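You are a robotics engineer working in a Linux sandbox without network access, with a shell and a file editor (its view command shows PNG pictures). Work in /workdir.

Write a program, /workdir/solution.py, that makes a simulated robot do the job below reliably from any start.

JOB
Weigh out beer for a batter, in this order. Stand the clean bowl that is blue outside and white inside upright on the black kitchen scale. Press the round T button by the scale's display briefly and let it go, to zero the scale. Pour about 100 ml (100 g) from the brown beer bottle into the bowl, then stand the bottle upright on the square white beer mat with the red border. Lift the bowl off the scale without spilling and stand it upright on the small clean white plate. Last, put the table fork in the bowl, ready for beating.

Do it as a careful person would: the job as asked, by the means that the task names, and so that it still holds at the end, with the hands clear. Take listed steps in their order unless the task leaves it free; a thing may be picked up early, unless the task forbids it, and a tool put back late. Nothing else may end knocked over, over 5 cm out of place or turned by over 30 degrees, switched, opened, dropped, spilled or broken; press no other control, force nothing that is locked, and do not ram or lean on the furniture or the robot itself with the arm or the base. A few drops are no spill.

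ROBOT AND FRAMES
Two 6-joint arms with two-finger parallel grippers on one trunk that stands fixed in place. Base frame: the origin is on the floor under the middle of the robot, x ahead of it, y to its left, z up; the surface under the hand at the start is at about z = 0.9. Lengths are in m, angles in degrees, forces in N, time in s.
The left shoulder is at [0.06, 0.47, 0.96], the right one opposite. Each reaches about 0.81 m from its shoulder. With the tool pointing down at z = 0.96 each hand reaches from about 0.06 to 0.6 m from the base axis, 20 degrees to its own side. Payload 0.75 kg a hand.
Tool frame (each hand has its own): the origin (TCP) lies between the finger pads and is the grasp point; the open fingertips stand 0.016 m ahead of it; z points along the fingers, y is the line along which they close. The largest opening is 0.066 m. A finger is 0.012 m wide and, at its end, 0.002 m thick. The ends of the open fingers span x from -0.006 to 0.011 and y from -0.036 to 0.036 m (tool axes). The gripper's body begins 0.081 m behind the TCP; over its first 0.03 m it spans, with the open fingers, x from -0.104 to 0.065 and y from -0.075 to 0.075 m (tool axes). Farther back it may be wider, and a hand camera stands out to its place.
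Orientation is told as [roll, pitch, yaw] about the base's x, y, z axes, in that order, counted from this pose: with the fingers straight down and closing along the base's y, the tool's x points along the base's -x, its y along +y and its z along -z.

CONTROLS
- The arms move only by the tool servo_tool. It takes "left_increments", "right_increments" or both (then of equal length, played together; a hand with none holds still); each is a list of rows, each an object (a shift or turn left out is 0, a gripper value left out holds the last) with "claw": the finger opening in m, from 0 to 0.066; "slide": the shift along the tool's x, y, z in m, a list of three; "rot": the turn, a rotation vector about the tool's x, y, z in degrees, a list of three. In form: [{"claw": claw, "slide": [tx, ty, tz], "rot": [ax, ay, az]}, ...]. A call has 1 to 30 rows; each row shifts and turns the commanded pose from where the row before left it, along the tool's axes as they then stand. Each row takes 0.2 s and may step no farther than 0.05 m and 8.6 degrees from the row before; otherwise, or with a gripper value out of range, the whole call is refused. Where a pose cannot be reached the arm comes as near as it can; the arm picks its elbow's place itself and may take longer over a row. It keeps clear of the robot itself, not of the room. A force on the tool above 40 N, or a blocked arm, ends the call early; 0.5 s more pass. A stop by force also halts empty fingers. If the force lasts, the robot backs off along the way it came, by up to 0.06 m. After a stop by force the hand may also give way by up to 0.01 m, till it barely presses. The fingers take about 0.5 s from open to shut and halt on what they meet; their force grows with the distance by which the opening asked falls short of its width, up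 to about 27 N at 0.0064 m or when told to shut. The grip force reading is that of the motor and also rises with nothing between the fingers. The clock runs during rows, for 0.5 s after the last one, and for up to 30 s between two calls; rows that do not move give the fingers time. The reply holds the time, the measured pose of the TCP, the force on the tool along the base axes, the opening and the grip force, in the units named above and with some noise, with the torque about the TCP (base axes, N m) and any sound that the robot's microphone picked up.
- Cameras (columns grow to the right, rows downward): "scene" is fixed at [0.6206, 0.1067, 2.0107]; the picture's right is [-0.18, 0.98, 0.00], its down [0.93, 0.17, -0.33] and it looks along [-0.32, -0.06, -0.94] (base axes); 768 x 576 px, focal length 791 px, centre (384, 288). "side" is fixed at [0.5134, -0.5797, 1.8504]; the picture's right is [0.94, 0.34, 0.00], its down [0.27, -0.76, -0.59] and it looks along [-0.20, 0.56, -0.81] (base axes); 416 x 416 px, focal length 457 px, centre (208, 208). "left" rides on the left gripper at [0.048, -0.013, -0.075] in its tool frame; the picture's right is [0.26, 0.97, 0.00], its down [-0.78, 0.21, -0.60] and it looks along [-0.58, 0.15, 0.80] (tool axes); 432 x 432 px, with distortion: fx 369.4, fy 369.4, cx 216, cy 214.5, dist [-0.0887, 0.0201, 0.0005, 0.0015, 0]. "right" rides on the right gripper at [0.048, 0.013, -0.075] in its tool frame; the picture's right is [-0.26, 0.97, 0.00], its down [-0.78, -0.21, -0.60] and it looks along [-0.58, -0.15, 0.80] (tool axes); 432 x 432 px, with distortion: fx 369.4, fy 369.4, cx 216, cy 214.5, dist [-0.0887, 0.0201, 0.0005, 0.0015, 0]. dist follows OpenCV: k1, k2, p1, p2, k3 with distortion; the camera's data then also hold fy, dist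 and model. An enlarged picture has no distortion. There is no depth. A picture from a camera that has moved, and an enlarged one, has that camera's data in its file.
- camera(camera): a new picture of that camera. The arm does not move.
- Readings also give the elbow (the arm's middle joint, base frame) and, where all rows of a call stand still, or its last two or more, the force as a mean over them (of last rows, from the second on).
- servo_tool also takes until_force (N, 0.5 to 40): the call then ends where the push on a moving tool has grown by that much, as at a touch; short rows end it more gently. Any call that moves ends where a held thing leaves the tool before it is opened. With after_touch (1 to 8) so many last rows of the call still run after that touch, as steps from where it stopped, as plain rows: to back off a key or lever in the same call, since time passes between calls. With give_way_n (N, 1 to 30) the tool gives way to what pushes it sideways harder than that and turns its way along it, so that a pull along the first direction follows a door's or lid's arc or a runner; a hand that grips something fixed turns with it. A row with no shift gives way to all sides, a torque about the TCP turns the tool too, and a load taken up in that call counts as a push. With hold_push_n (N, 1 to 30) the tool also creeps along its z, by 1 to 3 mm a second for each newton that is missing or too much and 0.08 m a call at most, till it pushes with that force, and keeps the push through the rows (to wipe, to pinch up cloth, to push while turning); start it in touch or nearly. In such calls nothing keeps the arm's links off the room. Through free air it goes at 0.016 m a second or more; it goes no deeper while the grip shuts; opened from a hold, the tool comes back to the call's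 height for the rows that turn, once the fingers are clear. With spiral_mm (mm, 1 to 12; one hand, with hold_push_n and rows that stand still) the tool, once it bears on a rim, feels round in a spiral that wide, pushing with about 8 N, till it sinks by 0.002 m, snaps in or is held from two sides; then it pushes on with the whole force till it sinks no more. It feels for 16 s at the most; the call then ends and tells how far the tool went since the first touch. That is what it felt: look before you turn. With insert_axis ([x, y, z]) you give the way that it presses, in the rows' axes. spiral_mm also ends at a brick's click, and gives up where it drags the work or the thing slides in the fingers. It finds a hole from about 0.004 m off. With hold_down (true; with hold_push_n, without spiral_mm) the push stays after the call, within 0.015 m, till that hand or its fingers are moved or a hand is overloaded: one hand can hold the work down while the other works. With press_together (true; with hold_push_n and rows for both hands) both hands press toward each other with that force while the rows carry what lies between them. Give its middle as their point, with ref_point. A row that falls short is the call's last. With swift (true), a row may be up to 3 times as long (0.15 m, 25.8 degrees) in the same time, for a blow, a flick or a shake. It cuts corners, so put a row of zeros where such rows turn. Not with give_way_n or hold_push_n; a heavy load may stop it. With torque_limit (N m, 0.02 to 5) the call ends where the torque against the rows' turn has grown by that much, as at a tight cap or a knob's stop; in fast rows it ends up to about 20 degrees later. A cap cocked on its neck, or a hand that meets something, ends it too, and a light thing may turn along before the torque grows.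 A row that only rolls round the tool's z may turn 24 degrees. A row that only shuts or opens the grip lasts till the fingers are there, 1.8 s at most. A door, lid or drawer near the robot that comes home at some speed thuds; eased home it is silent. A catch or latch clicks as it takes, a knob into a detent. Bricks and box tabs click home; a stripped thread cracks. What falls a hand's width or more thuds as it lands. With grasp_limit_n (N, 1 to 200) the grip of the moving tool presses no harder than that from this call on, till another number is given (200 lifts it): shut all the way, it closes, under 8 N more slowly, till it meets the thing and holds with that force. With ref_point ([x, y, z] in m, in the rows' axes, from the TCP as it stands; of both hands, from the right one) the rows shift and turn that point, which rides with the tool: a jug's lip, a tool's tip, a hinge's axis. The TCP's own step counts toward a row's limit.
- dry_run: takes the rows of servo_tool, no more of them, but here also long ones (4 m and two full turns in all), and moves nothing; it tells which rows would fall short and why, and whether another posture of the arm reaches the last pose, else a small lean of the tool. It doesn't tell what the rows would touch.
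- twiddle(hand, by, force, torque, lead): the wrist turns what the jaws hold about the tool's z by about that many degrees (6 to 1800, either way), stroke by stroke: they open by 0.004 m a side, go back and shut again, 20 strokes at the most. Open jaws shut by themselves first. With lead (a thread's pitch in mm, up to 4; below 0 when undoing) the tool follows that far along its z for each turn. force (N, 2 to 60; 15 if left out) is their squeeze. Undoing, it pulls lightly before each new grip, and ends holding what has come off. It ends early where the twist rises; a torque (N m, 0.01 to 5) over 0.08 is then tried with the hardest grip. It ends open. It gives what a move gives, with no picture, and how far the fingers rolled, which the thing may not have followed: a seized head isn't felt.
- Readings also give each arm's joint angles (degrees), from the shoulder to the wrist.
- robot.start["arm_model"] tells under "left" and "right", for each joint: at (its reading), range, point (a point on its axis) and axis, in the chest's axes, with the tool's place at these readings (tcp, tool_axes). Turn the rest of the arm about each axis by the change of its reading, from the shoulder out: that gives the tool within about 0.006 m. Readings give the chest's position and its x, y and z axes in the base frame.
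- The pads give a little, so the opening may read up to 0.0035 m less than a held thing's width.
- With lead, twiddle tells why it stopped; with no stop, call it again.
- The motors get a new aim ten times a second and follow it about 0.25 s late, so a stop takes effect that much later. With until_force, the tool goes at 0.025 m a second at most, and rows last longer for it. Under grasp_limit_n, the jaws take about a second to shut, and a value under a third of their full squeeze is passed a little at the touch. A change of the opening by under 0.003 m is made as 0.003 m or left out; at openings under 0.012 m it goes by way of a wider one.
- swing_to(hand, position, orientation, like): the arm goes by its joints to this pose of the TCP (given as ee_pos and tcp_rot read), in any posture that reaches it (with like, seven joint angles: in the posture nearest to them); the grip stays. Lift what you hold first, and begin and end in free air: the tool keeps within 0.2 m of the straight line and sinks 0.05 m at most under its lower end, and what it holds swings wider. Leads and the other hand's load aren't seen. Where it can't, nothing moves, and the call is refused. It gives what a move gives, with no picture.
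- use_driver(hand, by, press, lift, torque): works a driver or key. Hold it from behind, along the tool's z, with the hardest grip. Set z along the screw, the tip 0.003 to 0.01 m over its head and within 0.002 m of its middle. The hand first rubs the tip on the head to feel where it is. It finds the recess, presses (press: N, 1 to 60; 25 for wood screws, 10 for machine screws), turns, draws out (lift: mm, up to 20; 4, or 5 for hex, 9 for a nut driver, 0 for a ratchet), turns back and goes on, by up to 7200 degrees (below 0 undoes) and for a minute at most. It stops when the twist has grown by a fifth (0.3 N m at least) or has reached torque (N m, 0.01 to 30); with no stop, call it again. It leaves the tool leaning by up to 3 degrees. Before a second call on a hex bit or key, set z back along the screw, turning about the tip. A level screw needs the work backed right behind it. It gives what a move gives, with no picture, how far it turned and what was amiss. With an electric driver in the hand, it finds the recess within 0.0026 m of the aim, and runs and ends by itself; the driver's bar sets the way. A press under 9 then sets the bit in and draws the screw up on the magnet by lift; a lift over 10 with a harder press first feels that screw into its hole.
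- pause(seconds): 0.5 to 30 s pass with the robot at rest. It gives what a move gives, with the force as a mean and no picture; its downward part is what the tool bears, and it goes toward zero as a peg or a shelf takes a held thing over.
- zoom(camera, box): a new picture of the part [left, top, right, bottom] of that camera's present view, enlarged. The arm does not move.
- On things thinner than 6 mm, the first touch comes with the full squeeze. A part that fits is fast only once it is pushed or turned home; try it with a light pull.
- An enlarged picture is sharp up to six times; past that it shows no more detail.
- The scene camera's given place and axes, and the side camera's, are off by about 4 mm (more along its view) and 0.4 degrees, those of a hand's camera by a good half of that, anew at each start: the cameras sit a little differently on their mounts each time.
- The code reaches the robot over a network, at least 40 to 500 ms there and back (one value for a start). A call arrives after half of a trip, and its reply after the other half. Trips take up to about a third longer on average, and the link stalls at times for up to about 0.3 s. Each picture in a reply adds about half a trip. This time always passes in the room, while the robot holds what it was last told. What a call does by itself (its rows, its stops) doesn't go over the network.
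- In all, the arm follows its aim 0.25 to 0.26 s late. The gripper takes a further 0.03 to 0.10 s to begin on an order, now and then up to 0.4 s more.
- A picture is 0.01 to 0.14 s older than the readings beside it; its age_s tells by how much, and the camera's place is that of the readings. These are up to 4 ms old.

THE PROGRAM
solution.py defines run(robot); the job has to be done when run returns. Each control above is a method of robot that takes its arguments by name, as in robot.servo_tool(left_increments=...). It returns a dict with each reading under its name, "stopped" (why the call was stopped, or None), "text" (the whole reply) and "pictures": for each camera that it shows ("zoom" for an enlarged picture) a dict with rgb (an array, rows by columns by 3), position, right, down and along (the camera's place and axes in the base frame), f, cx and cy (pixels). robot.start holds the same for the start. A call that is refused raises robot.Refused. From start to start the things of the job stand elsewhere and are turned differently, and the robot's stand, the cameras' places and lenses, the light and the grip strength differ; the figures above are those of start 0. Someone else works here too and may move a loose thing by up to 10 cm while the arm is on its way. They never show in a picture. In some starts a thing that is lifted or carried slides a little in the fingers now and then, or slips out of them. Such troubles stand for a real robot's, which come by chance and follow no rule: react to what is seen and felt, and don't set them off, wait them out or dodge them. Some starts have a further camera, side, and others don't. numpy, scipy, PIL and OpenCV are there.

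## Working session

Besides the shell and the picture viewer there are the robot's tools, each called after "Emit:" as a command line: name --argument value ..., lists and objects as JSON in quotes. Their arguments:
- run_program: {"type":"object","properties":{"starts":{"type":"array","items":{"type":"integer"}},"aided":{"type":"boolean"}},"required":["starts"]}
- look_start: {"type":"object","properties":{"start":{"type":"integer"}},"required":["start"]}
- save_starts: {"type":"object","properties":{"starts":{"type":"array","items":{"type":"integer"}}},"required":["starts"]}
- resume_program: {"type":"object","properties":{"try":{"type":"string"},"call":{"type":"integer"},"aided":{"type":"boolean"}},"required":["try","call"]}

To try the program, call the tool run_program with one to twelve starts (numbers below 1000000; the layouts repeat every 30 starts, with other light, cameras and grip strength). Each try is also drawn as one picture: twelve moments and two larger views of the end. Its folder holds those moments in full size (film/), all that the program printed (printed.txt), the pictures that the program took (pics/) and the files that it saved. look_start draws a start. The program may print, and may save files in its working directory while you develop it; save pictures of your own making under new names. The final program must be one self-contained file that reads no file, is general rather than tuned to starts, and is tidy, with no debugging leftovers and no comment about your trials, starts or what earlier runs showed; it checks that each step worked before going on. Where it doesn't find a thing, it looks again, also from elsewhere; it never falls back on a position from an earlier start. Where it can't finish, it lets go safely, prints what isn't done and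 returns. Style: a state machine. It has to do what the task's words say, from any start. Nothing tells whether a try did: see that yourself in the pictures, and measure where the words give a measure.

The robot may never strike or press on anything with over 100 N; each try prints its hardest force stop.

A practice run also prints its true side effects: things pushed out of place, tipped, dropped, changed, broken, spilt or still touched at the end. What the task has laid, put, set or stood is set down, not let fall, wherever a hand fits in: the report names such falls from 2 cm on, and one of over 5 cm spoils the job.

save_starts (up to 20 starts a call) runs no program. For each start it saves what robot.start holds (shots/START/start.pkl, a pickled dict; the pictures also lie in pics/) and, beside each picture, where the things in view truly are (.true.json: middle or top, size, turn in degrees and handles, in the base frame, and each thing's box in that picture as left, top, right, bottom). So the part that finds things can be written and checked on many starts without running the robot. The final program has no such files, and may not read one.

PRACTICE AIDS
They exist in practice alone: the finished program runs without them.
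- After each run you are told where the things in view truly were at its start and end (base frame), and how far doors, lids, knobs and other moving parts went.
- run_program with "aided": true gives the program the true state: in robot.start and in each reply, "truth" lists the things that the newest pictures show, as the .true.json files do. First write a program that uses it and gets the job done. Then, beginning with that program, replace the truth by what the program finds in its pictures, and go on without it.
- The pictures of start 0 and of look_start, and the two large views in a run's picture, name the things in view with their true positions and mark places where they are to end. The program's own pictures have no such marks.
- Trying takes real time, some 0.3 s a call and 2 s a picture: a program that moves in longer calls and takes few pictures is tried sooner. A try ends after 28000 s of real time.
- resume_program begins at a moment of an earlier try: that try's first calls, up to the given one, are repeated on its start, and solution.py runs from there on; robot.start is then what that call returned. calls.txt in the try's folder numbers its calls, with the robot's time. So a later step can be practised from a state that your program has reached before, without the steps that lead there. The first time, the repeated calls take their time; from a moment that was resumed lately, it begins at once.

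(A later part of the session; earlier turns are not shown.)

```bash
cd /workdir; ls; ls dev src runs | head -150; wc -l src/*; cat dev/build.sh dev/fuzz.sh
```

```text
dev
pics
runs
shots
solution.py
src
start0
view
dev:
build.sh
cal.pkl
cmp.py
disp.pkl
disp2.pkl
disp_lab.pkl
disp_new.pkl
e_bowl.py
e_bowl2.py
e_cal.py
e_drag.py
e_forkdata.py
e_job.py
e_pour.py
e_truefork.py
ed.py
exp2.py
explib.py
fake.py
fit0.py
fork.pkl
forkcand.pkl
forkdata.py
fric.pkl
fric.py
fric2.py
fuzz.sh
geo.py
inhand.py
kin.py
kin0.py
lib.py
logs.py
mkglyph.py
moved.py
pics.py
pourlog.py
sheet.py
shim.py
show.py
slides.py
src_008
src_010
t1.py
t10.py
t11.py
t12.py
t13.py
t14.py
t15.py
t16.py
t17.py
t18.py
t19.py
t2.py
t20.py
t21.py
t22.py
t23.py
t24.py
t25.py
t26.py
t27.py
t28.py
t29.py
t3.py
t30.py
t31.py
t32.py
t33.py
t34.py
t35.py
t36.py
t4.py
t40.py
t41.py
t42.py
t43.py
t44.py
t5.py
t6.py
t7.py
t8.py
t9.py
tile.py

runs:
003_start0
004_start0
004_start1
004_start4
005_start0
006_start0
007_start0
008_start0
008_start2
008_start5
009_start10
009_start11
009_start12
009_start13
009_start14
009_start15
009_start16
009_start3
009_start6
009_start7
009_start8
009_start9
010_start10
010_start13
010_start17
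010_start18
010_start2
010_start6
011_start17
012_start13
012_start18
012_start5

src:
p1_base.py
p2_arm.py
p3_things.py
p4_world.py
p5_display.py
p5b_fork.py
p6_eyes.py
p7_plan.py
p8_moves.py
p9_job.py
   192 src/p1_base.py
   190 src/p2_arm.py
   237 src/p3_things.py
   314 src/p4_world.py
    45 src/p5_display.py
    60 src/p5b_fork.py
   140 src/p6_eyes.py
   300 src/p7_plan.py
   152 src/p8_moves.py
   396 src/p9_job.py
  2026 total
#!/bin/bash
cd /workdir; cat src/p*.py > solution.py
if [ $# -gt 0 ]; then cat dev/shim.py dev/e_job.py >> solution.py; for f in "$@"; do [ "$f" != log ] && cat dev/$f >> solution.py; done; fi
python3 -m py_compile solution.py && rm -rf __pycache__; wc -l solution.py
export OMP_NUM_THREADS=1 OPENBLAS_NUM_THREADS=1; cd /workdir
python3 dev/fake.py "range($1,$2,2)" > /tmp/a.txt & python3 dev/fake.py "range($1+1,$2,2)" > /tmp/b.txt; wait; cat /tmp/a.txt /tmp/b.txt | sort -n | cut -c1-200 | head -30
```

```bash
cd /workdir; cat src/p1_base.py src/p2_arm.py
```

```text
"""Weigh out beer for a batter: bowl on the scale, tare, pour, bottle on the mat, bowl on the plate, fork in."""
import copy

import cv2
import numpy as np
from scipy.ndimage import map_coordinates
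from scipy.spatial.transform import Rotation

# ---------------------------------------------------------------- geometry

DEG = np.pi / 180
UP = np.array([0.0, 0.0, 1.0])
TOOL_DOWN = np.diag([-1.0, 1.0, -1.0])


def rot_axis(angle, axis):
    """Rotation matrices about a coordinate axis, for any array of angles."""
    angle = np.asarray(angle, float)
    i, j = (axis + 1) % 3, (axis + 2) % 3
    out = np.zeros(angle.shape + (3, 3))
    out[..., axis, axis] = 1
    out[..., i, i] = out[..., j, j] = np.cos(angle)
    out[..., j, i] = np.sin(angle)
    out[..., i, j] = -np.sin(angle)
    return out


def rot_x(angle):
    return rot_axis(angle, 0)


def rot_y(angle):
    return rot_axis(angle, 1)


def rot_z(angle):
    return rot_axis(angle, 2)


def rot_exp(vector):
    return Rotation.from_rotvec(np.reshape(vector, (-1, 3))).as_matrix().reshape(np.shape(vector) + (3,))


def rot_log(matrix):
    return Rotation.from_matrix(np.reshape(matrix, (-1, 3, 3))).as_rotvec().reshape(np.shape(matrix)[:-1])


def turned(matrix, vector):
    return (matrix @ np.asarray(vector, float)[..., None])[..., 0]


def placed(pose, points):
    """Points given in a pose's own axes, for any array of poses."""
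    return points @ np.swapaxes(pose[0], -1, -2) + pose[1][..., None, :]


def compose(first, second):
    return first[0] @ second[0], first[1] + turned(first[0], second[1])


def invert(pose):
    back = np.swapaxes(pose[0], -1, -2)
    return back, -turned(back, pose[1])


def heading(angle):
    angle = np.asarray(angle, float)
    return np.stack([np.cos(angle), np.sin(angle), np.zeros_like(angle)], -1)


def bearing(vector):
    return np.arctan2(vector[..., 1], vector[..., 0])


def wrap(angle):
    return (angle + np.pi) % (2 * np.pi) - np.pi


def norm(vector):
    return np.linalg.norm(vector, axis=-1)


def unit(vector):
    vector = np.asarray(vector, float)
    return vector / (norm(vector)[..., None] + 1e-12)


def at_height(point, z):
    return np.array([point[0], point[1], z])


def grid(*axes):
    return np.stack(np.meshgrid(*axes, indexing="ij"), -1).reshape(-1, len(axes))


def between(start, end, share):
    """Poses on the straight way between two poses."""
    share = np.asarray(share, float)[:, None]
    return start[0] @ rot_exp(share * rot_log(start[0].T @ end[0])), start[1] + (end[1] - start[1]) * share


def smooth(t):
    t = np.clip(t, 0, 1)
    return t * t * (3 - 2 * t)


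def eased(count):
    return smooth(np.arange(1, count + 1) / count)


# ---------------------------------------------------------------- arm kinematics

UPPER_ARM = np.array([0.06, 0.0, 0.3])
FOREARM = 0.3
WRIST_TO_TCP = 0.2
JOINT_LOW = np.array([-175, -104, 2, -175, -105, -175]) * DEG
JOINT_HIGH = np.array([175, 70, 178, 175, 126, 175]) * DEG
REAL_JOINTS = [0, 1, 3, 4, 5, 6]
OPEN = 0.066
FINGERTIP = np.array([0.0025, 0.0, 0.016])
FINGER_BALLS, HAND_BALLS = 8, 21


def chain(shoulder, q):
    """Tool axes, TCP, elbow and wrist for any array of joint angles."""
    waist = rot_z(q[..., 0])
    elbow = shoulder + waist @ rot_y(q[..., 1]) @ UPPER_ARM
    fore = waist @ rot_y(q[..., 1] + q[..., 2])
    wrist = elbow + fore[..., 2] * FOREARM
    rot = fore @ rot_z(q[..., 3]) @ rot_y(q[..., 4]) @ rot_z(q[..., 5])
    return rot, wrist + rot[..., 2] * WRIST_TO_TCP, elbow, wrist


def solve_joints(shoulder, rot, pos):
    """Joint angles with the elbow up and the wrist bent forward, for any array of poses; NaN where out of reach."""
    reach = pos - rot[..., 2] * WRIST_TO_TCP - shoulder
    span, upper = norm(reach), norm(UPPER_ARM)
    waist = np.arctan2(reach[..., 1], reach[..., 0])
    lean = np.arctan2(norm(reach[..., :2]), reach[..., 2])
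    with np.errstate(invalid="ignore"):
        lift = lean - np.arccos((upper ** 2 + span ** 2 - FOREARM ** 2) / (2 * upper * span))
        fore = lean + np.arccos((FOREARM ** 2 + span ** 2 - upper ** 2) / (2 * FOREARM * span))
    lift = lift - np.arctan2(UPPER_ARM[0], UPPER_ARM[2])
    rest = np.swapaxes(rot_z(waist) @ rot_y(fore), -1, -2) @ rot
    return np.stack([waist, lift, fore - lift, np.arctan2(rest[..., 1, 2], rest[..., 0, 2]),
                     np.arccos(np.clip(rest[..., 2, 2], -1, 1)), np.arctan2(rest[..., 2, 1], -rest[..., 2, 0])], -1)


def hand_balls(opening):
    """The hand as balls in tool axes (x, y, z, radius), the fingers first."""
    fingers = [(x, side * (opening / 2 + out), z, radius) for side in (-1, 1) for x, out, z, radius in (
        (0.002, 0.001, 0.009, 0.007), (0.0, 0.003, -0.008, 0.009), (-0.002, 0.006, -0.027, 0.013),
        (-0.004, 0.009, -0.052, 0.02))]
    rail = [(x, y, -0.097, 0.022) for x in (-0.018, 0.018) for y in (-0.058, -0.02, 0.02, 0.058)]
    return np.array(fingers + rail + [(0.046, 0, -0.088, 0.028), (-0.045, 0, -0.115, 0.028), (-0.082, 0, -0.103, 0.03),
                                      (0, 0, -0.135, 0.042), (0, 0, -0.17, 0.04)])


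def arm_balls(shoulder, q, opening):
    """Centres and radii of the balls that make up hand, forearm and upper arm, for any array of joint angles."""
    rot, pos, elbow, wrist = chain(shoulder, q)
    hand, share = hand_balls(opening), np.linspace(0, 1, 6)[:, None]
    fore = wrist[..., None, :] + share * (elbow - wrist)[..., None, :]
    upper = elbow[..., None, :] + share[1:] * (shoulder - elbow)[..., None, :]
    return (np.concatenate([placed((rot, pos), hand[:, :3]), fore, upper], -2),
            np.r_[hand[:, 3], 0.042, 0.036, 0.04, 0.036, 0.036, 0.05, 0.05, 0.045, 0.045, 0.06, 0.075])


def finger_corners(opening, side):
    """Corners of a block round one finger, in tool axes."""
    return np.array([(x, side * (opening / 2 + y), z) for z, xs, ys in (
        (0.018, (-0.008, 0.013), (-0.002, 0.005)), (-0.045, (-0.034, 0.016), (-0.002, 0.024))) for x in xs for y in ys])


def heft(q, mass):
    """What the shoulder bears, in kg m, from the arm's own weight and a held mass."""
    rot, pos, elbow, wrist = chain(np.zeros(3), q)
    return ((0.85 * elbow + 0.46 * wrist + 0.96 * (pos - 0.09 * rot[..., 2]) + mass * pos) * heading(q[..., 0])).sum(-1)


def strain(q):
    """Cost of a path of postures (last two axes: step, joint); infinite if the arm cannot follow it."""
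    with np.errstate(invalid="ignore"):
        margin = np.minimum(q - JOINT_LOW, JOINT_HIGH - q).min((-1, -2)) / DEG
        bent = q[..., 4].min(-1) / DEG
        elbow = q[..., 2].min(-1) / DEG
        jump = np.abs(np.diff(q, axis=-2)).max((-1, -2), initial=0) / DEG
        cost = (np.maximum(25 - margin, 0) / 12) ** 2 + (np.maximum(32 - bent, 0) / 10) ** 2 \
            + (np.maximum(60 - elbow, 0) / 16) ** 2
        return np.where((margin > 5) & (bent > 6) & (elbow > 27) & (jump < 60), cost, np.inf)


# ---------------------------------------------------------------- arm control

NUDGE = 1e-5
NUDGES = np.vstack([np.zeros(6), NUDGE * np.eye(6)])
# How far the joints give: for each metre of lever, for each kilogram at that lever, and before they overcome friction.
OWN_SAG = np.array([0, 2.7, 1.35, 2.5, 3.0, 0]) * DEG
LOAD_SAG = np.array([0, 3.0, 1.1, 7.0, 5.0, 0]) * DEG
DRAG = np.array([0.15, 0.16, 0.22, 0.18, 0.22, 0.27]) * DEG
DRAG_UNDER_WEIGHT = np.array([0, 1.75, 0.58, 0, 0, 0]) * DEG
SLACK = 0.06 * DEG


class Trouble(Exception):
    """A step did not go as planned."""


class Arm:
    """One arm, moved along true joint paths.

    The motors' readings differ from the true angles by offsets that the world model estimates. The soft joints rest
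    behind their command, which therefore leads by a share for weight, one for friction and a trim that is learnt.
    """

    def __init__(self, link, world, name):
        self.link, self.world, self.name = link, world, name
        model = link.robot.start["arm_model"][name]
        self.shoulder = np.add(model["point"][1], link.readings["chest position"])
        self.side = np.sign(self.shoulder[1])
        mirror = np.sign(model["axis"][0][2])
        self.signs = np.array([mirror, 1, 1, mirror, 1, mirror])
        self.burden = 0.0
        self.rebase(self.read_joints(), lost=True)

    def rebase(self, aim, lost):
        """The robot has set its command anew."""
        self.aim, self.target, self.lost_aim = aim, self.read_joints(), lost
        self.senses, self.trim = np.zeros(6), np.zeros(6)

    def reading(self, key):
        return self.link.readings[f"{self.name}_{key}"]

    def read_pose(self):
        rot = Rotation.from_euler("xyz", self.reading("tcp_rot"), degrees=True).as_matrix() @ TOOL_DOWN
        return rot, np.array(self.reading("ee_pos"), float)

    def read_joints(self):
        """The joint readings, refined with the finer reading of the tool's pose."""
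        q = np.array(self.reading("joint angles"), float)[REAL_JOINTS] * self.signs * DEG
        rot, pos = self.read_pose()
        rots, places = self.forward(q + NUDGES)
        miss = np.hstack([pos - places, 0.3 * rot_log(rot @ np.swapaxes(rots, 1, 2))])
        slope = (miss[0] - miss[1:]).T / NUDGE
        return q + np.linalg.solve(slope.T @ slope + 0.002 * np.eye(6), slope.T @ miss[0])

    def forward(self, q):
        return chain(self.shoulder, q)[:2]

    def inverse(self, rot, pos):
        return solve_joints(self.shoulder, rot, pos)

    def offsets(self):
        return self.world.value(self.name + " joints")

    def joints(self):
        return self.read_joints() + self.offsets()

    def pose(self):
        return self.forward(self.joints())

    def wanted(self):
        return self.target + self.offsets()

    def goal(self):
        return self.forward(self.wanted())

    def width(self):
        return self.reading("width")

    def lead(self, q, senses, burden):
        """How far the command has to run ahead of a posture, with the joints going these ways and this mass held."""
        rots, places = self.forward(q + NUDGES)
        hand, load = ((heights[1:] - heights[0]) / NUDGE for heights in (places[:, 2] - 0.1 * rots[:, 2, 2], places[:, 2]))
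        return OWN_SAG * hand + LOAD_SAG * burden * load + senses * (DRAG + DRAG_UNDER_WEIGHT * np.abs(hand))

    def rows(self, aims):
        rot, pos = self.forward(np.vstack([self.aim, aims]))
        back = np.swapaxes(rot[:-1], 1, 2)
        return turned(back, np.diff(pos, axis=0)), rot_log(back @ rot[1:]) / DEG

    def command(self, aims, claw=None, **options):
        """Play commanded joint angles, a row each if that is not too long. Returns why it ended early, or None."""
        slides, turns = self.rows(aims)
        counts = np.ceil(np.maximum(norm(slides) / 0.048, norm(turns) / 8.3) + 1e-9).astype(int)
        aims = np.vstack([np.linspace(first, last, count + 1)[1:]
                          for first, last, count in zip([self.aim, *aims], aims, counts)])
        for first in range(0, len(aims), 30):
            part = aims[first:first + 30]
            rows = [{"slide": slide.tolist(), "rot": turn.tolist()} for slide, turn in zip(*self.rows(part))]
            if claw is not None:
                rows[0]["claw"] = float(claw)
            reply = self.link.call("servo_tool", **{self.name + "_increments": rows}, **options)
            self.aim = part[-1]
            why = reply["stopped"] or next((reply[key] for key in reply if "out of reach" in key), None)
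            if why:
                self.rebase(self.read_joints(), lost=True)
                return why
        return None

    def follow(self, path, burden=None, trim=None, **options):
        """Follow true joint angles, and change over to another held mass or trim on the way."""
        if not np.isfinite(path).all():
            raise Trouble(f"the {self.name} arm cannot reach there")
        aims, shares = [], np.diff(np.r_[0, eased(len(path))])
        more_burden = 0 if burden is None else burden - self.burden
        more_trim = 0 if trim is None else trim - self.trim
        for target, share in zip(path - self.offsets(), shares):
            self.senses = np.clip(self.senses + np.clip((target - self.target) / SLACK, -1, 1), -1, 1)
            self.target, self.burden, self.trim = target, self.burden + share * more_burden, self.trim + share * more_trim
            aims.append(target + self.lead(target, self.senses, self.burden) + self.trim)
        return self.command(np.array(aims), **options)

    def line(self, rot, pos, pace=0.04, turn=7.0, least=1):
        """Joint path of a straight move that starts and ends softly; pace and turn are the most for one row."""
        start = self.goal()
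        count = 1.5 * max(norm(pos - start[1]) / pace, norm(rot_log(start[0].T @ rot)) / DEG / turn)
        return self.inverse(*between(start, (rot, pos), eased(max(int(np.ceil(count)), least))))

    def move(self, rot, pos, pace=0.04, turn=7.0, least=2, **options):
        return self.follow(self.line(rot, pos, pace, turn, least), **options)

    def shift(self, step, **options):
        rot, pos = self.goal()
        return self.move(rot, pos + step, **options)

    def settle(self, tolerance=0.002, tries=3, weights=np.eye(3)):
        """Trim the command until the tool rests where it is wanted; weights says which directions count."""
        for _ in range(tries):
            (rot, pos), (goal_rot, goal_pos) = self.pose(), self.goal()
            if norm(weights @ (goal_pos - pos)) < tolerance and norm(rot_log(goal_rot @ rot.T)) < 6 * tolerance:
                return
            miss = np.clip(self.wanted() - self.joints(), -5 * DEG, 5 * DEG)
            turning = (miss * self.senses < 0) & (np.abs(miss) > SLACK)
            self.senses = np.where(turning, 0.7 * np.sign(miss), self.senses)
            self.follow(np.tile(self.wanted(), (2 + int(norm(goal_pos - pos) / 0.008), 1)), trim=self.trim + miss)

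    def relax(self):
        """Command the posture in which the arm is, without a load, so that it does not jump when it lets go."""
        self.target, self.burden, self.senses, self.trim = self.read_joints(), 0.0, np.zeros(6), np.zeros(6)
        aim = self.target + self.lead(self.target, 0, 0)
        return self.command(self.aim + eased(2)[:, None] * (aim - self.aim))

    def grip(self, opening, rows=1, **options):
        return self.command(np.tile(self.aim, (rows, 1)), claw=opening, **options)

    def swing(self, q):
        """Go by the joints to these true angles, with an empty hand."""
        target = q - self.offsets()
        aim = target + self.lead(target, np.sign(target - self.target) * (np.abs(target - self.target) > DEG), 0)
        rot, pos = self.forward(aim)
        angles = Rotation.from_matrix(rot @ TOOL_DOWN).as_euler("xyz", degrees=True)
        reply = self.link.call("swing_to", hand=self.name, position=pos.tolist(), orientation=angles.tolist(),
                               like=np.insert(aim * self.signs / DEG, 2, 0.0).tolist())
        if reply["stopped"] or np.abs(self.read_joints() - aim).max() > 25 * DEG:
            self.rebase(self.read_joints(), lost=True)
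            raise Trouble(f"the {self.name} arm did not get where it was sent")
        self.rebase(aim, lost=False)


class Link:
    """The robot with its newest readings."""

    def __init__(self, robot):
        self.robot = robot
        self.readings = robot.start
        self.heard = ""

    def call(self, control, **arguments):
        reply = getattr(self.robot, control)(**arguments)
        if "left_ee_pos" in reply:
            self.readings = reply
            self.heard += reply.get("heard", "")
        return reply

    def wait(self, seconds):
        self.call("pause", seconds=seconds)

    def now(self):
        return self.readings["time_s"]
```

```bash
cd /workdir; cat src/p3_things.py src/p5_display.py src/p5b_fork.py
```

```text
# ---------------------------------------------------------------- the things and how they look

COUNTER = 0.9
RED, GREEN, BLUE = np.eye(3, dtype=np.float32)


def ring(radius, height, count, first=0.0, last=2 * np.pi):
    """Edge points of a level circle, each with its tangent and the way to its bright, inner side."""
    out = heading(first + (last - first) * (np.arange(count) + 0.5) / count)
    return np.stack([radius * out + height * UP, np.cross(UP, out), -out], 1)


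def frame(centre, half, count, part, inward=1):
    """Edge points on the middle part of the sides of a level rectangle, bright inside or outside."""
    return np.array([(centre + (out + share * np.cross(UP, out)) * (*half, 0), np.cross(UP, out), -inward * out)
                     for out in heading(np.arange(4) * np.pi / 2) for share in np.linspace(-part, part, count)])


class Thing:
    """A thing of the job. Its own origin lies under its middle."""

    channel = RED
    full_contrast = 0.25
    yaws = np.zeros(1)
    is_tall = False
    has_edges = True
    stands_on_things = False
    floor, seat, seat_radius, seat_margin = 0.0, np.zeros(3), 0.0, 0.0
    least_score = 0.7
    least_share = 0.55
    # For things that are carried: the fingers' openings that tell of a slide, each with the height they are then at.
    slipping = np.zeros((1, 2))

    def __init__(self):
        self.holder = None
        self.grip_pose = None
        self.last_stand = None
        self.regrips = 0

    def posts(self):
        """Upright cylinders (x, y, radius, top) that hold the thing, in its own axes."""
        return [(0, 0, self.radius, self.height)]

    def edges(self, eye):
        """Edges seen from an eye that is given in the thing's own axes."""
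        raise NotImplementedError

    def contrasts(self):
        """Pairs of a bright and a dark point by which the thing is searched for."""
        points, _, bright = np.moveaxis(self.edges(UP), 1, 0)
        return np.stack([points + 0.003 * bright, points - 0.003 * bright], 1)

    def tints(self, red, green, blue):
        """How well each pixel's colour suits the bright and the dark points of those pairs."""
        return np.ones_like(red), np.ones_like(red)

    def candidates(self, places, eye):
        """The poses (x, y, yaw) to try at these places."""
        return np.c_[np.repeat(places, len(self.yaws), 0), np.tile(self.yaws, len(places))]


class Plate(Thing):
    name, radius, height = "plate", 0.0997, 0.0203
    floor, seat, seat_radius, seat_margin = 0.006, 0.006 * UP, 0.07, 0.02

    def edges(self, eye):
        return ring(self.radius, self.height, 72)


class Bowl(Thing):
    name, radius, height, mass = "bowl", 0.0734, 0.0685, 0.333
    is_tall = stands_on_things = True
    profile = np.array([(0.0, 0.034), (0.015, 0.048), (0.04, 0.066), (0.0685, 0.076)])
    balls = np.vstack([np.c_[ring(0.052, 0.04, 8)[:, 0], np.full(8, 0.028)], (0, 0, 0.03, 0.04)])
    wall_lean, grip_height, opening, held_width = 25 * DEG, 0.0486, 0.042, (0.002, 0.022)
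    slipping = np.array([(0.003, 0.08), (0.007, 0.068)])
    standoffs, run_in = np.array([(0, 0, -0.07)]), 0.07
    play = np.array([2, 2, 0]) * DEG

    def edges(self, eye):
        return ring(self.radius, self.height, 72 if norm(eye) > 0.2 else 240)

    def grasp(self, side, flip, pitch):
        """The tool's pose, from the bowl's foot, for a pinch across the rim on that side."""
        return (rot_z(side) @ rot_y(self.wall_lean) @ rot_z(flip * np.pi / 2) @ TOOL_DOWN @ rot_y(pitch),
                0.0637 * heading(side) + self.grip_height * UP)


class Mat(Thing):
    name, radius, height, channel, full_contrast = "mat", 0.06, 0.002, GREEN, 0.15
    floor, seat, seat_radius, seat_margin = 0.002, 0.002 * UP, 0.05, 0.016
    yaws = np.arange(0, 90, 7.5) * DEG

    def edges(self, eye):
        return np.vstack([frame(self.height * UP, (half, half), 7, 0.72, inward)
                          for half, inward in ((0.047, 1), (0.0415, -1), (0.0362, 1))])

    def contrasts(self):
        return np.stack([frame(self.height * UP, (half, half), 7, 0.75)[:, 0] for half in (0.031, 0.039)], 1)

    def tints(self, red, green, blue):
        return np.ones_like(red), np.interp(red / np.maximum(green, blue), (1.08, 1.25), (0, 1))


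class Scale(Thing):
    name, radius, height, channel, full_contrast = "scale", 0.125, 0.018, GREEN, 0.45
    yaws = np.arange(-48, 49, 8) * DEG
    display, display_half = np.array([-0.086, 0.0, 0.0185]), np.array([0.012, 0.03])
    button = np.array([-0.086, -0.055, 0.021])
    floor, seat, seat_radius, seat_margin = 0.018, np.array([0.018, 0.0, 0.018]), 0.085, 0.018

    def posts(self):
        return [(x, y, 0.06, self.height) for x in (-0.06, 0.0, 0.06) for y in (-0.035, 0.035)]

    def edges(self, eye):
        return frame(self.display, self.display_half, 12, 0.85)

    def contrasts(self):
        lit = frame(self.display, self.display_half - 0.003, 6, 0.8)[:, 0]
        return np.vstack([np.stack([lit, frame(self.display, self.display_half + gap, 6, 0.8)[:, 0]], 1)
                          for gap in (0.0035, 0.009)])

    def tints(self, red, green, blue):
        return np.interp(green, (0.35, 0.55), (0, 1)) * np.interp(green / red, (0.95, 0.99), (0, 1)), np.ones_like(red)


class Bottle(Thing):
    name, radius, height, mass = "bottle", 0.0295, 0.207, 0.42
    is_tall = stands_on_things = True
    channel, full_contrast, least_share, least_score = BLUE, 0.5, 0.4, 0.6
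    profile = np.array([(0.0, 0.0295), (0.109, 0.0295), (0.118, 0.0285), (0.124, 0.0266), (0.13, 0.0234),
                        (0.136, 0.02), (0.143, 0.0182), (0.155, 0.0171), (0.183, 0.0134), (0.207, 0.0128)])
    collar = 0.1545, 0.187
    balls = np.array([(0, 0, height, radius) for height, radius in (
        (0.022, 0.034), (0.06, 0.032), (0.1, 0.032), (0.14, 0.022), (0.17, 0.018), (0.196, 0.016))])
    grip_height, opening, held_width = 0.088, OPEN, (0.018, 0.063)
    slipping = np.array([(0.024, 0.19), (0.032, 0.15), (0.044, 0.13), (0.051, 0.121)])
    standoffs, run_in = np.array([(0, 0, -0.11), (0, 0, -0.06), (0, 0, -0.03)]), 0.03
    play = np.array([0, 3, 0]) * DEG

    def posts(self):
        return [(0, 0, self.radius, 0.13), (0, 0, 0.018, self.height)]

    def grasp(self, side, pitch):
        """The tool's pose, from the bottle's foot, for a grip round the body that points that way."""
        return rot_z(side) @ rot_y(pitch - np.pi / 2) @ TOOL_DOWN, self.grip_height * UP - 0.005 * heading(side)

    def radius_at(self, height):
        return np.interp(height, *self.profile.T)

    def edges(self, eye):
        facing, rise = bearing(eye), np.arctan2(eye[2] - 0.12, norm(eye[:2]))

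        def band(height, count, spread, bright):
            points = ring(self.radius_at(height), height, count, facing - spread, facing + spread)
            points[:, 2] = bright * UP + 0.5 * points[:, 2] * (bright > 0)
            return points

        parts = [band(self.collar[0], 14, 1.1, 1)]
        if rise < 60 * DEG:
            parts.append(band(self.collar[1], 8, 0.9, -1))
        if rise < 35 * DEG:
            heights = np.r_[np.linspace(0.03, 0.108, 14), np.linspace(0.11, 0.152, 18), np.linspace(0.186, 0.2, 3)]
            radii = self.radius_at(heights)
            slopes = (self.radius_at(heights + 0.002) - self.radius_at(heights - 0.002)) / 0.004
            grazing = (radii + slopes * (eye[2] - heights)) / norm(eye[:2])
            for side in (-1, 1):
                out = heading(facing + side * np.arccos(np.clip(grazing, -1, 1)))
                outline = np.stack([radii[:, None] * out + heights[:, None] * UP, UP + slopes[:, None] * out, out], 1)
                parts.append(outline[np.abs(grazing) < 0.8])
        return np.vstack(parts)

    def contrasts(self):
        label = ring(0.0163, 0.166, 9, -1.5, 1.5)[:, 0]
        glass = (ring(radius, height, 9, -1.5, 1.5)[:, 0] for radius, height in (
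            (0.022, 0.133), (0.0275, 0.12), (0.005, 0.202)))
        return np.vstack([np.stack([label, dark], 1) for dark in glass])

    def tints(self, red, green, blue):
        return np.interp(green / red, (0.98, 1.06), (0, 1)), np.interp(red / green, (0.95, 1.1), (0.3, 1))

    def candidates(self, places, eye):
        return np.c_[places, bearing(eye[:2] - places)]


class Fork(Thing):
    """Its x runs toward the tines."""

    name, radius, height, mass = "fork", 0.1, 0.014, 0.03
    has_edges = False
    yaws = np.arange(0, 180, 3) * DEG
    least_score = 0.32
    # Along the fork: place, half width and height, in millimetres.
    profile = np.array([(-102, 0, 2), (-100, 4.5, 2), (-96, 7.5, 2), (-88, 9, 2.5), (-75, 8.5, 4), (-60, 7.3, 6.3),
                        (-40, 5.8, 9.3), (-20, 4.5, 11.5), (0, 3.3, 11.8), (10, 3, 10.8), (20, 3.8, 8.5), (25, 6.5, 7),
                        (30, 10.5, 5.3), (35, 12.5, 4), (45, 13.2, 2.5), (60, 12.5, 3), (80, 10.3, 7.5),
                        (101, 7.5, 13.5)]) / 1000
    balls = np.array([(x, 0, 0.008, 0.013) for x in np.linspace(-0.093, 0.093, 7)])
    opening, held_width = 0.027, (0.002, 0.012)
    standoffs, run_in = np.array([(0.09, 0, -0.11)]), 0.035
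    slope_in_bowl = 26 * DEG

    def __init__(self):
        super().__init__()
        self.fallen = False

    def posts(self):
        return []

    def top(self, x, y, upside_down):
        """Points at the height of the fork's top, from places in millimetres."""
        z = np.interp(x / 1000, self.profile[:, 0], self.profile[:, 2])
        return np.stack([x / 1000, y / 1000, self.height + 0.001 - z if upside_down else z], -1)

    def looks(self, upside_down):
        """Its lines as points with tangents, part by part; then points on the tines, and smooth points round them."""
        def line(first, last, count, breadth):
            x = np.linspace(first, last, count)[:, None] + (0, -1, 1)
            points = self.top(x, breadth * np.interp(x, *self.profile.T[:2] * 1000), upside_down)
            return np.stack([points[:, 0], unit(points[:, 2] - points[:, 1])], 1)

        lines = [line(*part, side) for part in ((-88, 5, 10), (23, 33, 5)) for side in (-1, 1)]
        lines.append(np.vstack([line(-101.3, -96, 4, side) for side in (-1, 1)]))
        lines.append(np.vstack([line(56, 96, 4, breadth) for breadth in np.linspace(-0.95, 0.95, 6)]))
        plain = np.vstack([grid([38, 43], [-2, 2]), grid([115], [-6, 6]), grid([-88, -78], [0]), grid([65, 85], [-22, 22])])
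        return lines, self.top(*grid([62, 76, 90], [-7, 0, 7]).T, upside_down), self.top(*plain.T, upside_down)

    def grasp(self, flip, pitch):
        """The tool's pose, in the fork's axes, for a pinch across the neck; after a fall that may lie flat on the counter."""
        rot = rot_y(pitch) @ rot_z((1 - flip) * np.pi / 2) @ TOOL_DOWN
        lift = (-0.001 if self.fallen else 0.0025) + 0.007 * np.abs(np.sin(pitch))
        return rot, lift * UP + (0.003, 0, 0) - rot @ FINGERTIP

    def lying_in_bowl(self, way):
        """Its pose, from the bowl's foot, with the tines low at the far wall and the handle just over the rim."""
        return rot_z(way) @ rot_y(self.slope_in_bowl), 0.061 * UP - 0.054 * heading(way)

# ---------------------------------------------------------------- the scale's display

GLYPH_ART = """\
   .+..   |   ...    |   .++.   |   ...    |     ...  | ........ |   .++.   |......... |   .++.   |   .+.    |  +##+.+#+|
 .#####+  |  +###.   | .#####+  | .#####+  |    +###  |.#######+ |  +#####  |######### | +######  | +#####.  | ###++###+|
 ###++##. | +####.   |.###++##+ | ###+###+ |   .####  |.##.....  | +##++##+ |.+++++### |.##+..##+ |.##+.###. |.##+  .##+|
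.##.  ##+ |.#+.##.   |.##.  ### |.##   ### |   +####  |.##       |.##.  ... |      ##. |+##   ### |+##   ##+ |+##    ##+|
+##   +## |   .##.   |      +## |      +#+ |  .#++##  |.##       |.##       |     +#+  |+##   ##+ |##+   +## |+##    ##+|
+##   +## |   .##.   |     .##+ |     .##. |  ## +##  |.##+###+  |+##.+++.  |    .##   | ##+..##. |##+   +## |+##    ##+|
+##   .## |   .##.   |    .###  |   +###.  | +#. .##  |+#######+ |+#######. |    ##+   |  #####.  |+##. .### |+##    ##+|
+##   .## |   .##.   |   .###.  |   +###+  |.#+  .##  |.++.  ### |+##+ .### |   .##    | ###++##. | ######## |.##+  +##+|
+##   +## |   .##.   |  .##+    |      ##+ |##.  +##. |      .##.|+##   .## |   ##+    |+##   +## | .+##++## | +#######+|
.##   +## |   .##.   | .##+     |      .## |#########+|      .##.|+##   .## |  .##.    |##+   .##.|      +#+ |  +##+ ##+|
.##.  ##+ |   .##.   |.##+      |+##   +## |+++++###+.|+#+   +## |.##.  +## |  +##     |###   +## |.++   ##+ |       ##+|
 +##++##. | .++###+. |+###+++++ |.###++##+ |     .##  |.##+.+##+ | ###.+##+ |  +##     |+##+..##+ |.##+.###  | +#+  .##.|
  #####.  |.########.|+######## | .#####+  |     .##  | +#####+  |  #####+  |  ##+     | +######  | +#####.  | +######+ |
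   ...    | ........ | ........ |   ....   |      ..  |   ...    |   ....   |  ..      |   ....   |   ...    |  .++++.  |"""
GLYPHS = [cv2.GaussianBlur(cv2.resize(np.float32([[" .+#".index(mark) for mark in line.split("|")[index]]
                                                  for line in GLYPH_ART.split("\n")]), (20, 28)), (0, 0), 0.7)
          for index in range(11)]
DIGIT_WIDTH = 0.556


def read_display(view, scale_pose):
    """The grams on the display, or None if they cannot be read for sure. The text is centred and shrinks to fit."""
    image = view.rgb @ GREEN
    cell = grid(np.arange(36) - 17.5, np.arange(28) - 13.5) * DIGIT_WIDTH / 20

    def likeness(across, down, size):
        flat = (cell + (down, across)) * size - (0.0022, 0)
        ink = -sample(image, view.project(placed(scale_pose, Scale.display - np.c_[flat, np.zeros(len(flat))])))
        return np.array([cv2.matchTemplate(ink.reshape(36, 28), glyph, cv2.TM_CCOEFF_NORMED).max() for glyph in GLYPHS])

    readings = []
    for count in (1, 2, 3):
        width = DIGIT_WIDTH * count + 0.889
        size = min(0.021, 0.051 / width)
        digits = np.array([likeness((k + 0.5) * DIGIT_WIDTH - width / 2, 0, size)[:10] for k in range(count)])
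        ranked = np.sort(digits)
        fit = min(ranked[:, -1].min(), likeness(width / 2 - 0.305, 0.19, size)[10])
        if fit > 0.8 and (ranked[:, -1] - ranked[:, -2]).min() > 0.02:
            readings.append((fit, int("".join(map(str, digits.argmax(1))))))
    return max(readings)[1] if readings else None


# ---------------------------------------------------------------- the fork, which mirrors its surroundings

class Lines:
    """The lines in a picture, whichever of their sides is the bright one, and how busy it is with fine detail."""

    def __init__(self, view, point):
        self.view = view
        self.pixels_per_metre = view.focal[0] / norm(point - view.pose[1])
        grey = np.log(view.rgb.mean(-1) + 12)
        fine = self.blurred(grey, 0.0002)
        slope = cv2.Sobel(fine, -1, 1, 0) + 1j * cv2.Sobel(fine, -1, 0, 1)
        self.field = -slope ** 2 / (np.abs(slope) ** 2 + (2.5 * np.median(np.abs(slope))) ** 2 + 1e-6)
        self.busy = self.blurred(np.abs(self.blurred(grey, 0.0003) - self.blurred(grey, 0.0008)), 0.0018) + 1e-5

    def blurred(self, image, width):
        if np.iscomplexobj(image):
            return self.blurred(image.real, width) + 1j * self.blurred(image.imag, width)
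        return cv2.GaussianBlur(image, (0, 0), width * self.pixels_per_metre)

    def at(self, image, pixels):
        column, row = np.moveaxis(np.clip(np.round(pixels), 0, self.view.size - 1).astype(int), -1, 0)
        return image[row, column] * self.view.within(pixels)

    def along(self, field, points, ways):
        """How clearly lines run along these ways at these points, from 0 to 1."""
        pixels = self.view.project(points)
        found = self.at(field, pixels) * (unit(self.view.project(points + 0.001 * ways) - pixels) @ (1, -1j)) ** 2
        return np.abs(found) * np.maximum(found.real / (np.abs(found) + 1e-9), 0) ** 6

    def scores(self, field, looks, pose, tines_count):
        """How much like the fork the picture is at each pose, from 0 to 1."""
        lines, tines, plain = looks
        found = np.log(0.08 + np.array([self.along(field, placed(pose, line[:, 0]), placed((pose[0], 0 * pose[1]), line[:, 1])).mean(1)
                                        for line in lines]))
        if not tines_count:
            return np.exp(np.average(found[:-1], 0, (3, 3, 2, 2, 2)))
        tines, plain = (self.at(self.busy, self.view.project(placed(pose, points))) for points in (tines, plain))
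        ratio = np.sort(tines)[:, 1] / (np.median(plain, 1) + 1e-5)
        return np.exp(np.average(found, 0, (3, 3, 2, 2, 2, 4))) * ratio / (ratio + 2)

    def guesses(self, fork, low, high):
        """Poses (x, y, yaw) that put the tines on the busiest places within a rectangle, along the lines there."""
        places = grid(*(np.arange(a, b, 0.003) for a, b in zip(low, high)), [COUNTER + 0.007])
        size = int(0.011 * self.pixels_per_metre)
        busy = self.at(cv2.erode(self.busy, np.ones((size, size))), self.view.project(places))
        places, field = places[np.argsort(-busy)[:1200]], self.blurred(self.field, 0.006)
        yaws = fork.yaws[np.argmax([self.along(field, places, heading(yaw)) for yaw in fork.yaws], 0)]
        yaws = (yaws[:, None] + np.array([-4, -2, 0, 2, 4, 176, 178, 180, 182, 184]) * DEG).ravel()
        return np.c_[(np.repeat(places, 10, 0) - 0.076 * heading(yaws))[:, :2], yaws]

    def best_pose(self, looks, poses, height=COUNTER, slope=0.0, tines_count=True):
        """The score of the best pose (x, y, yaw) near any of these, and that pose."""
        for width, keep, step in ((0.0016, 30, 0.002), (0.001, 10, 0.001), (0.0007, 4, 0.0005), (0.0007, 1, 0)):
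            pose = rot_z(poses[:, 2]) @ rot_y(slope), np.c_[poses[:, :2], np.full(len(poses), height)]
            scores = self.scores(self.blurred(self.field, width), looks, pose, tines_count)
            best = poses[np.argsort(-scores)[:keep]]
            poses = (best[:, None] + grid(*[[0, -2, -1, 1, 2]] * 3) * (step, step, 10 * step)).reshape(-1, 3)
        return scores.max(), best[0]
```

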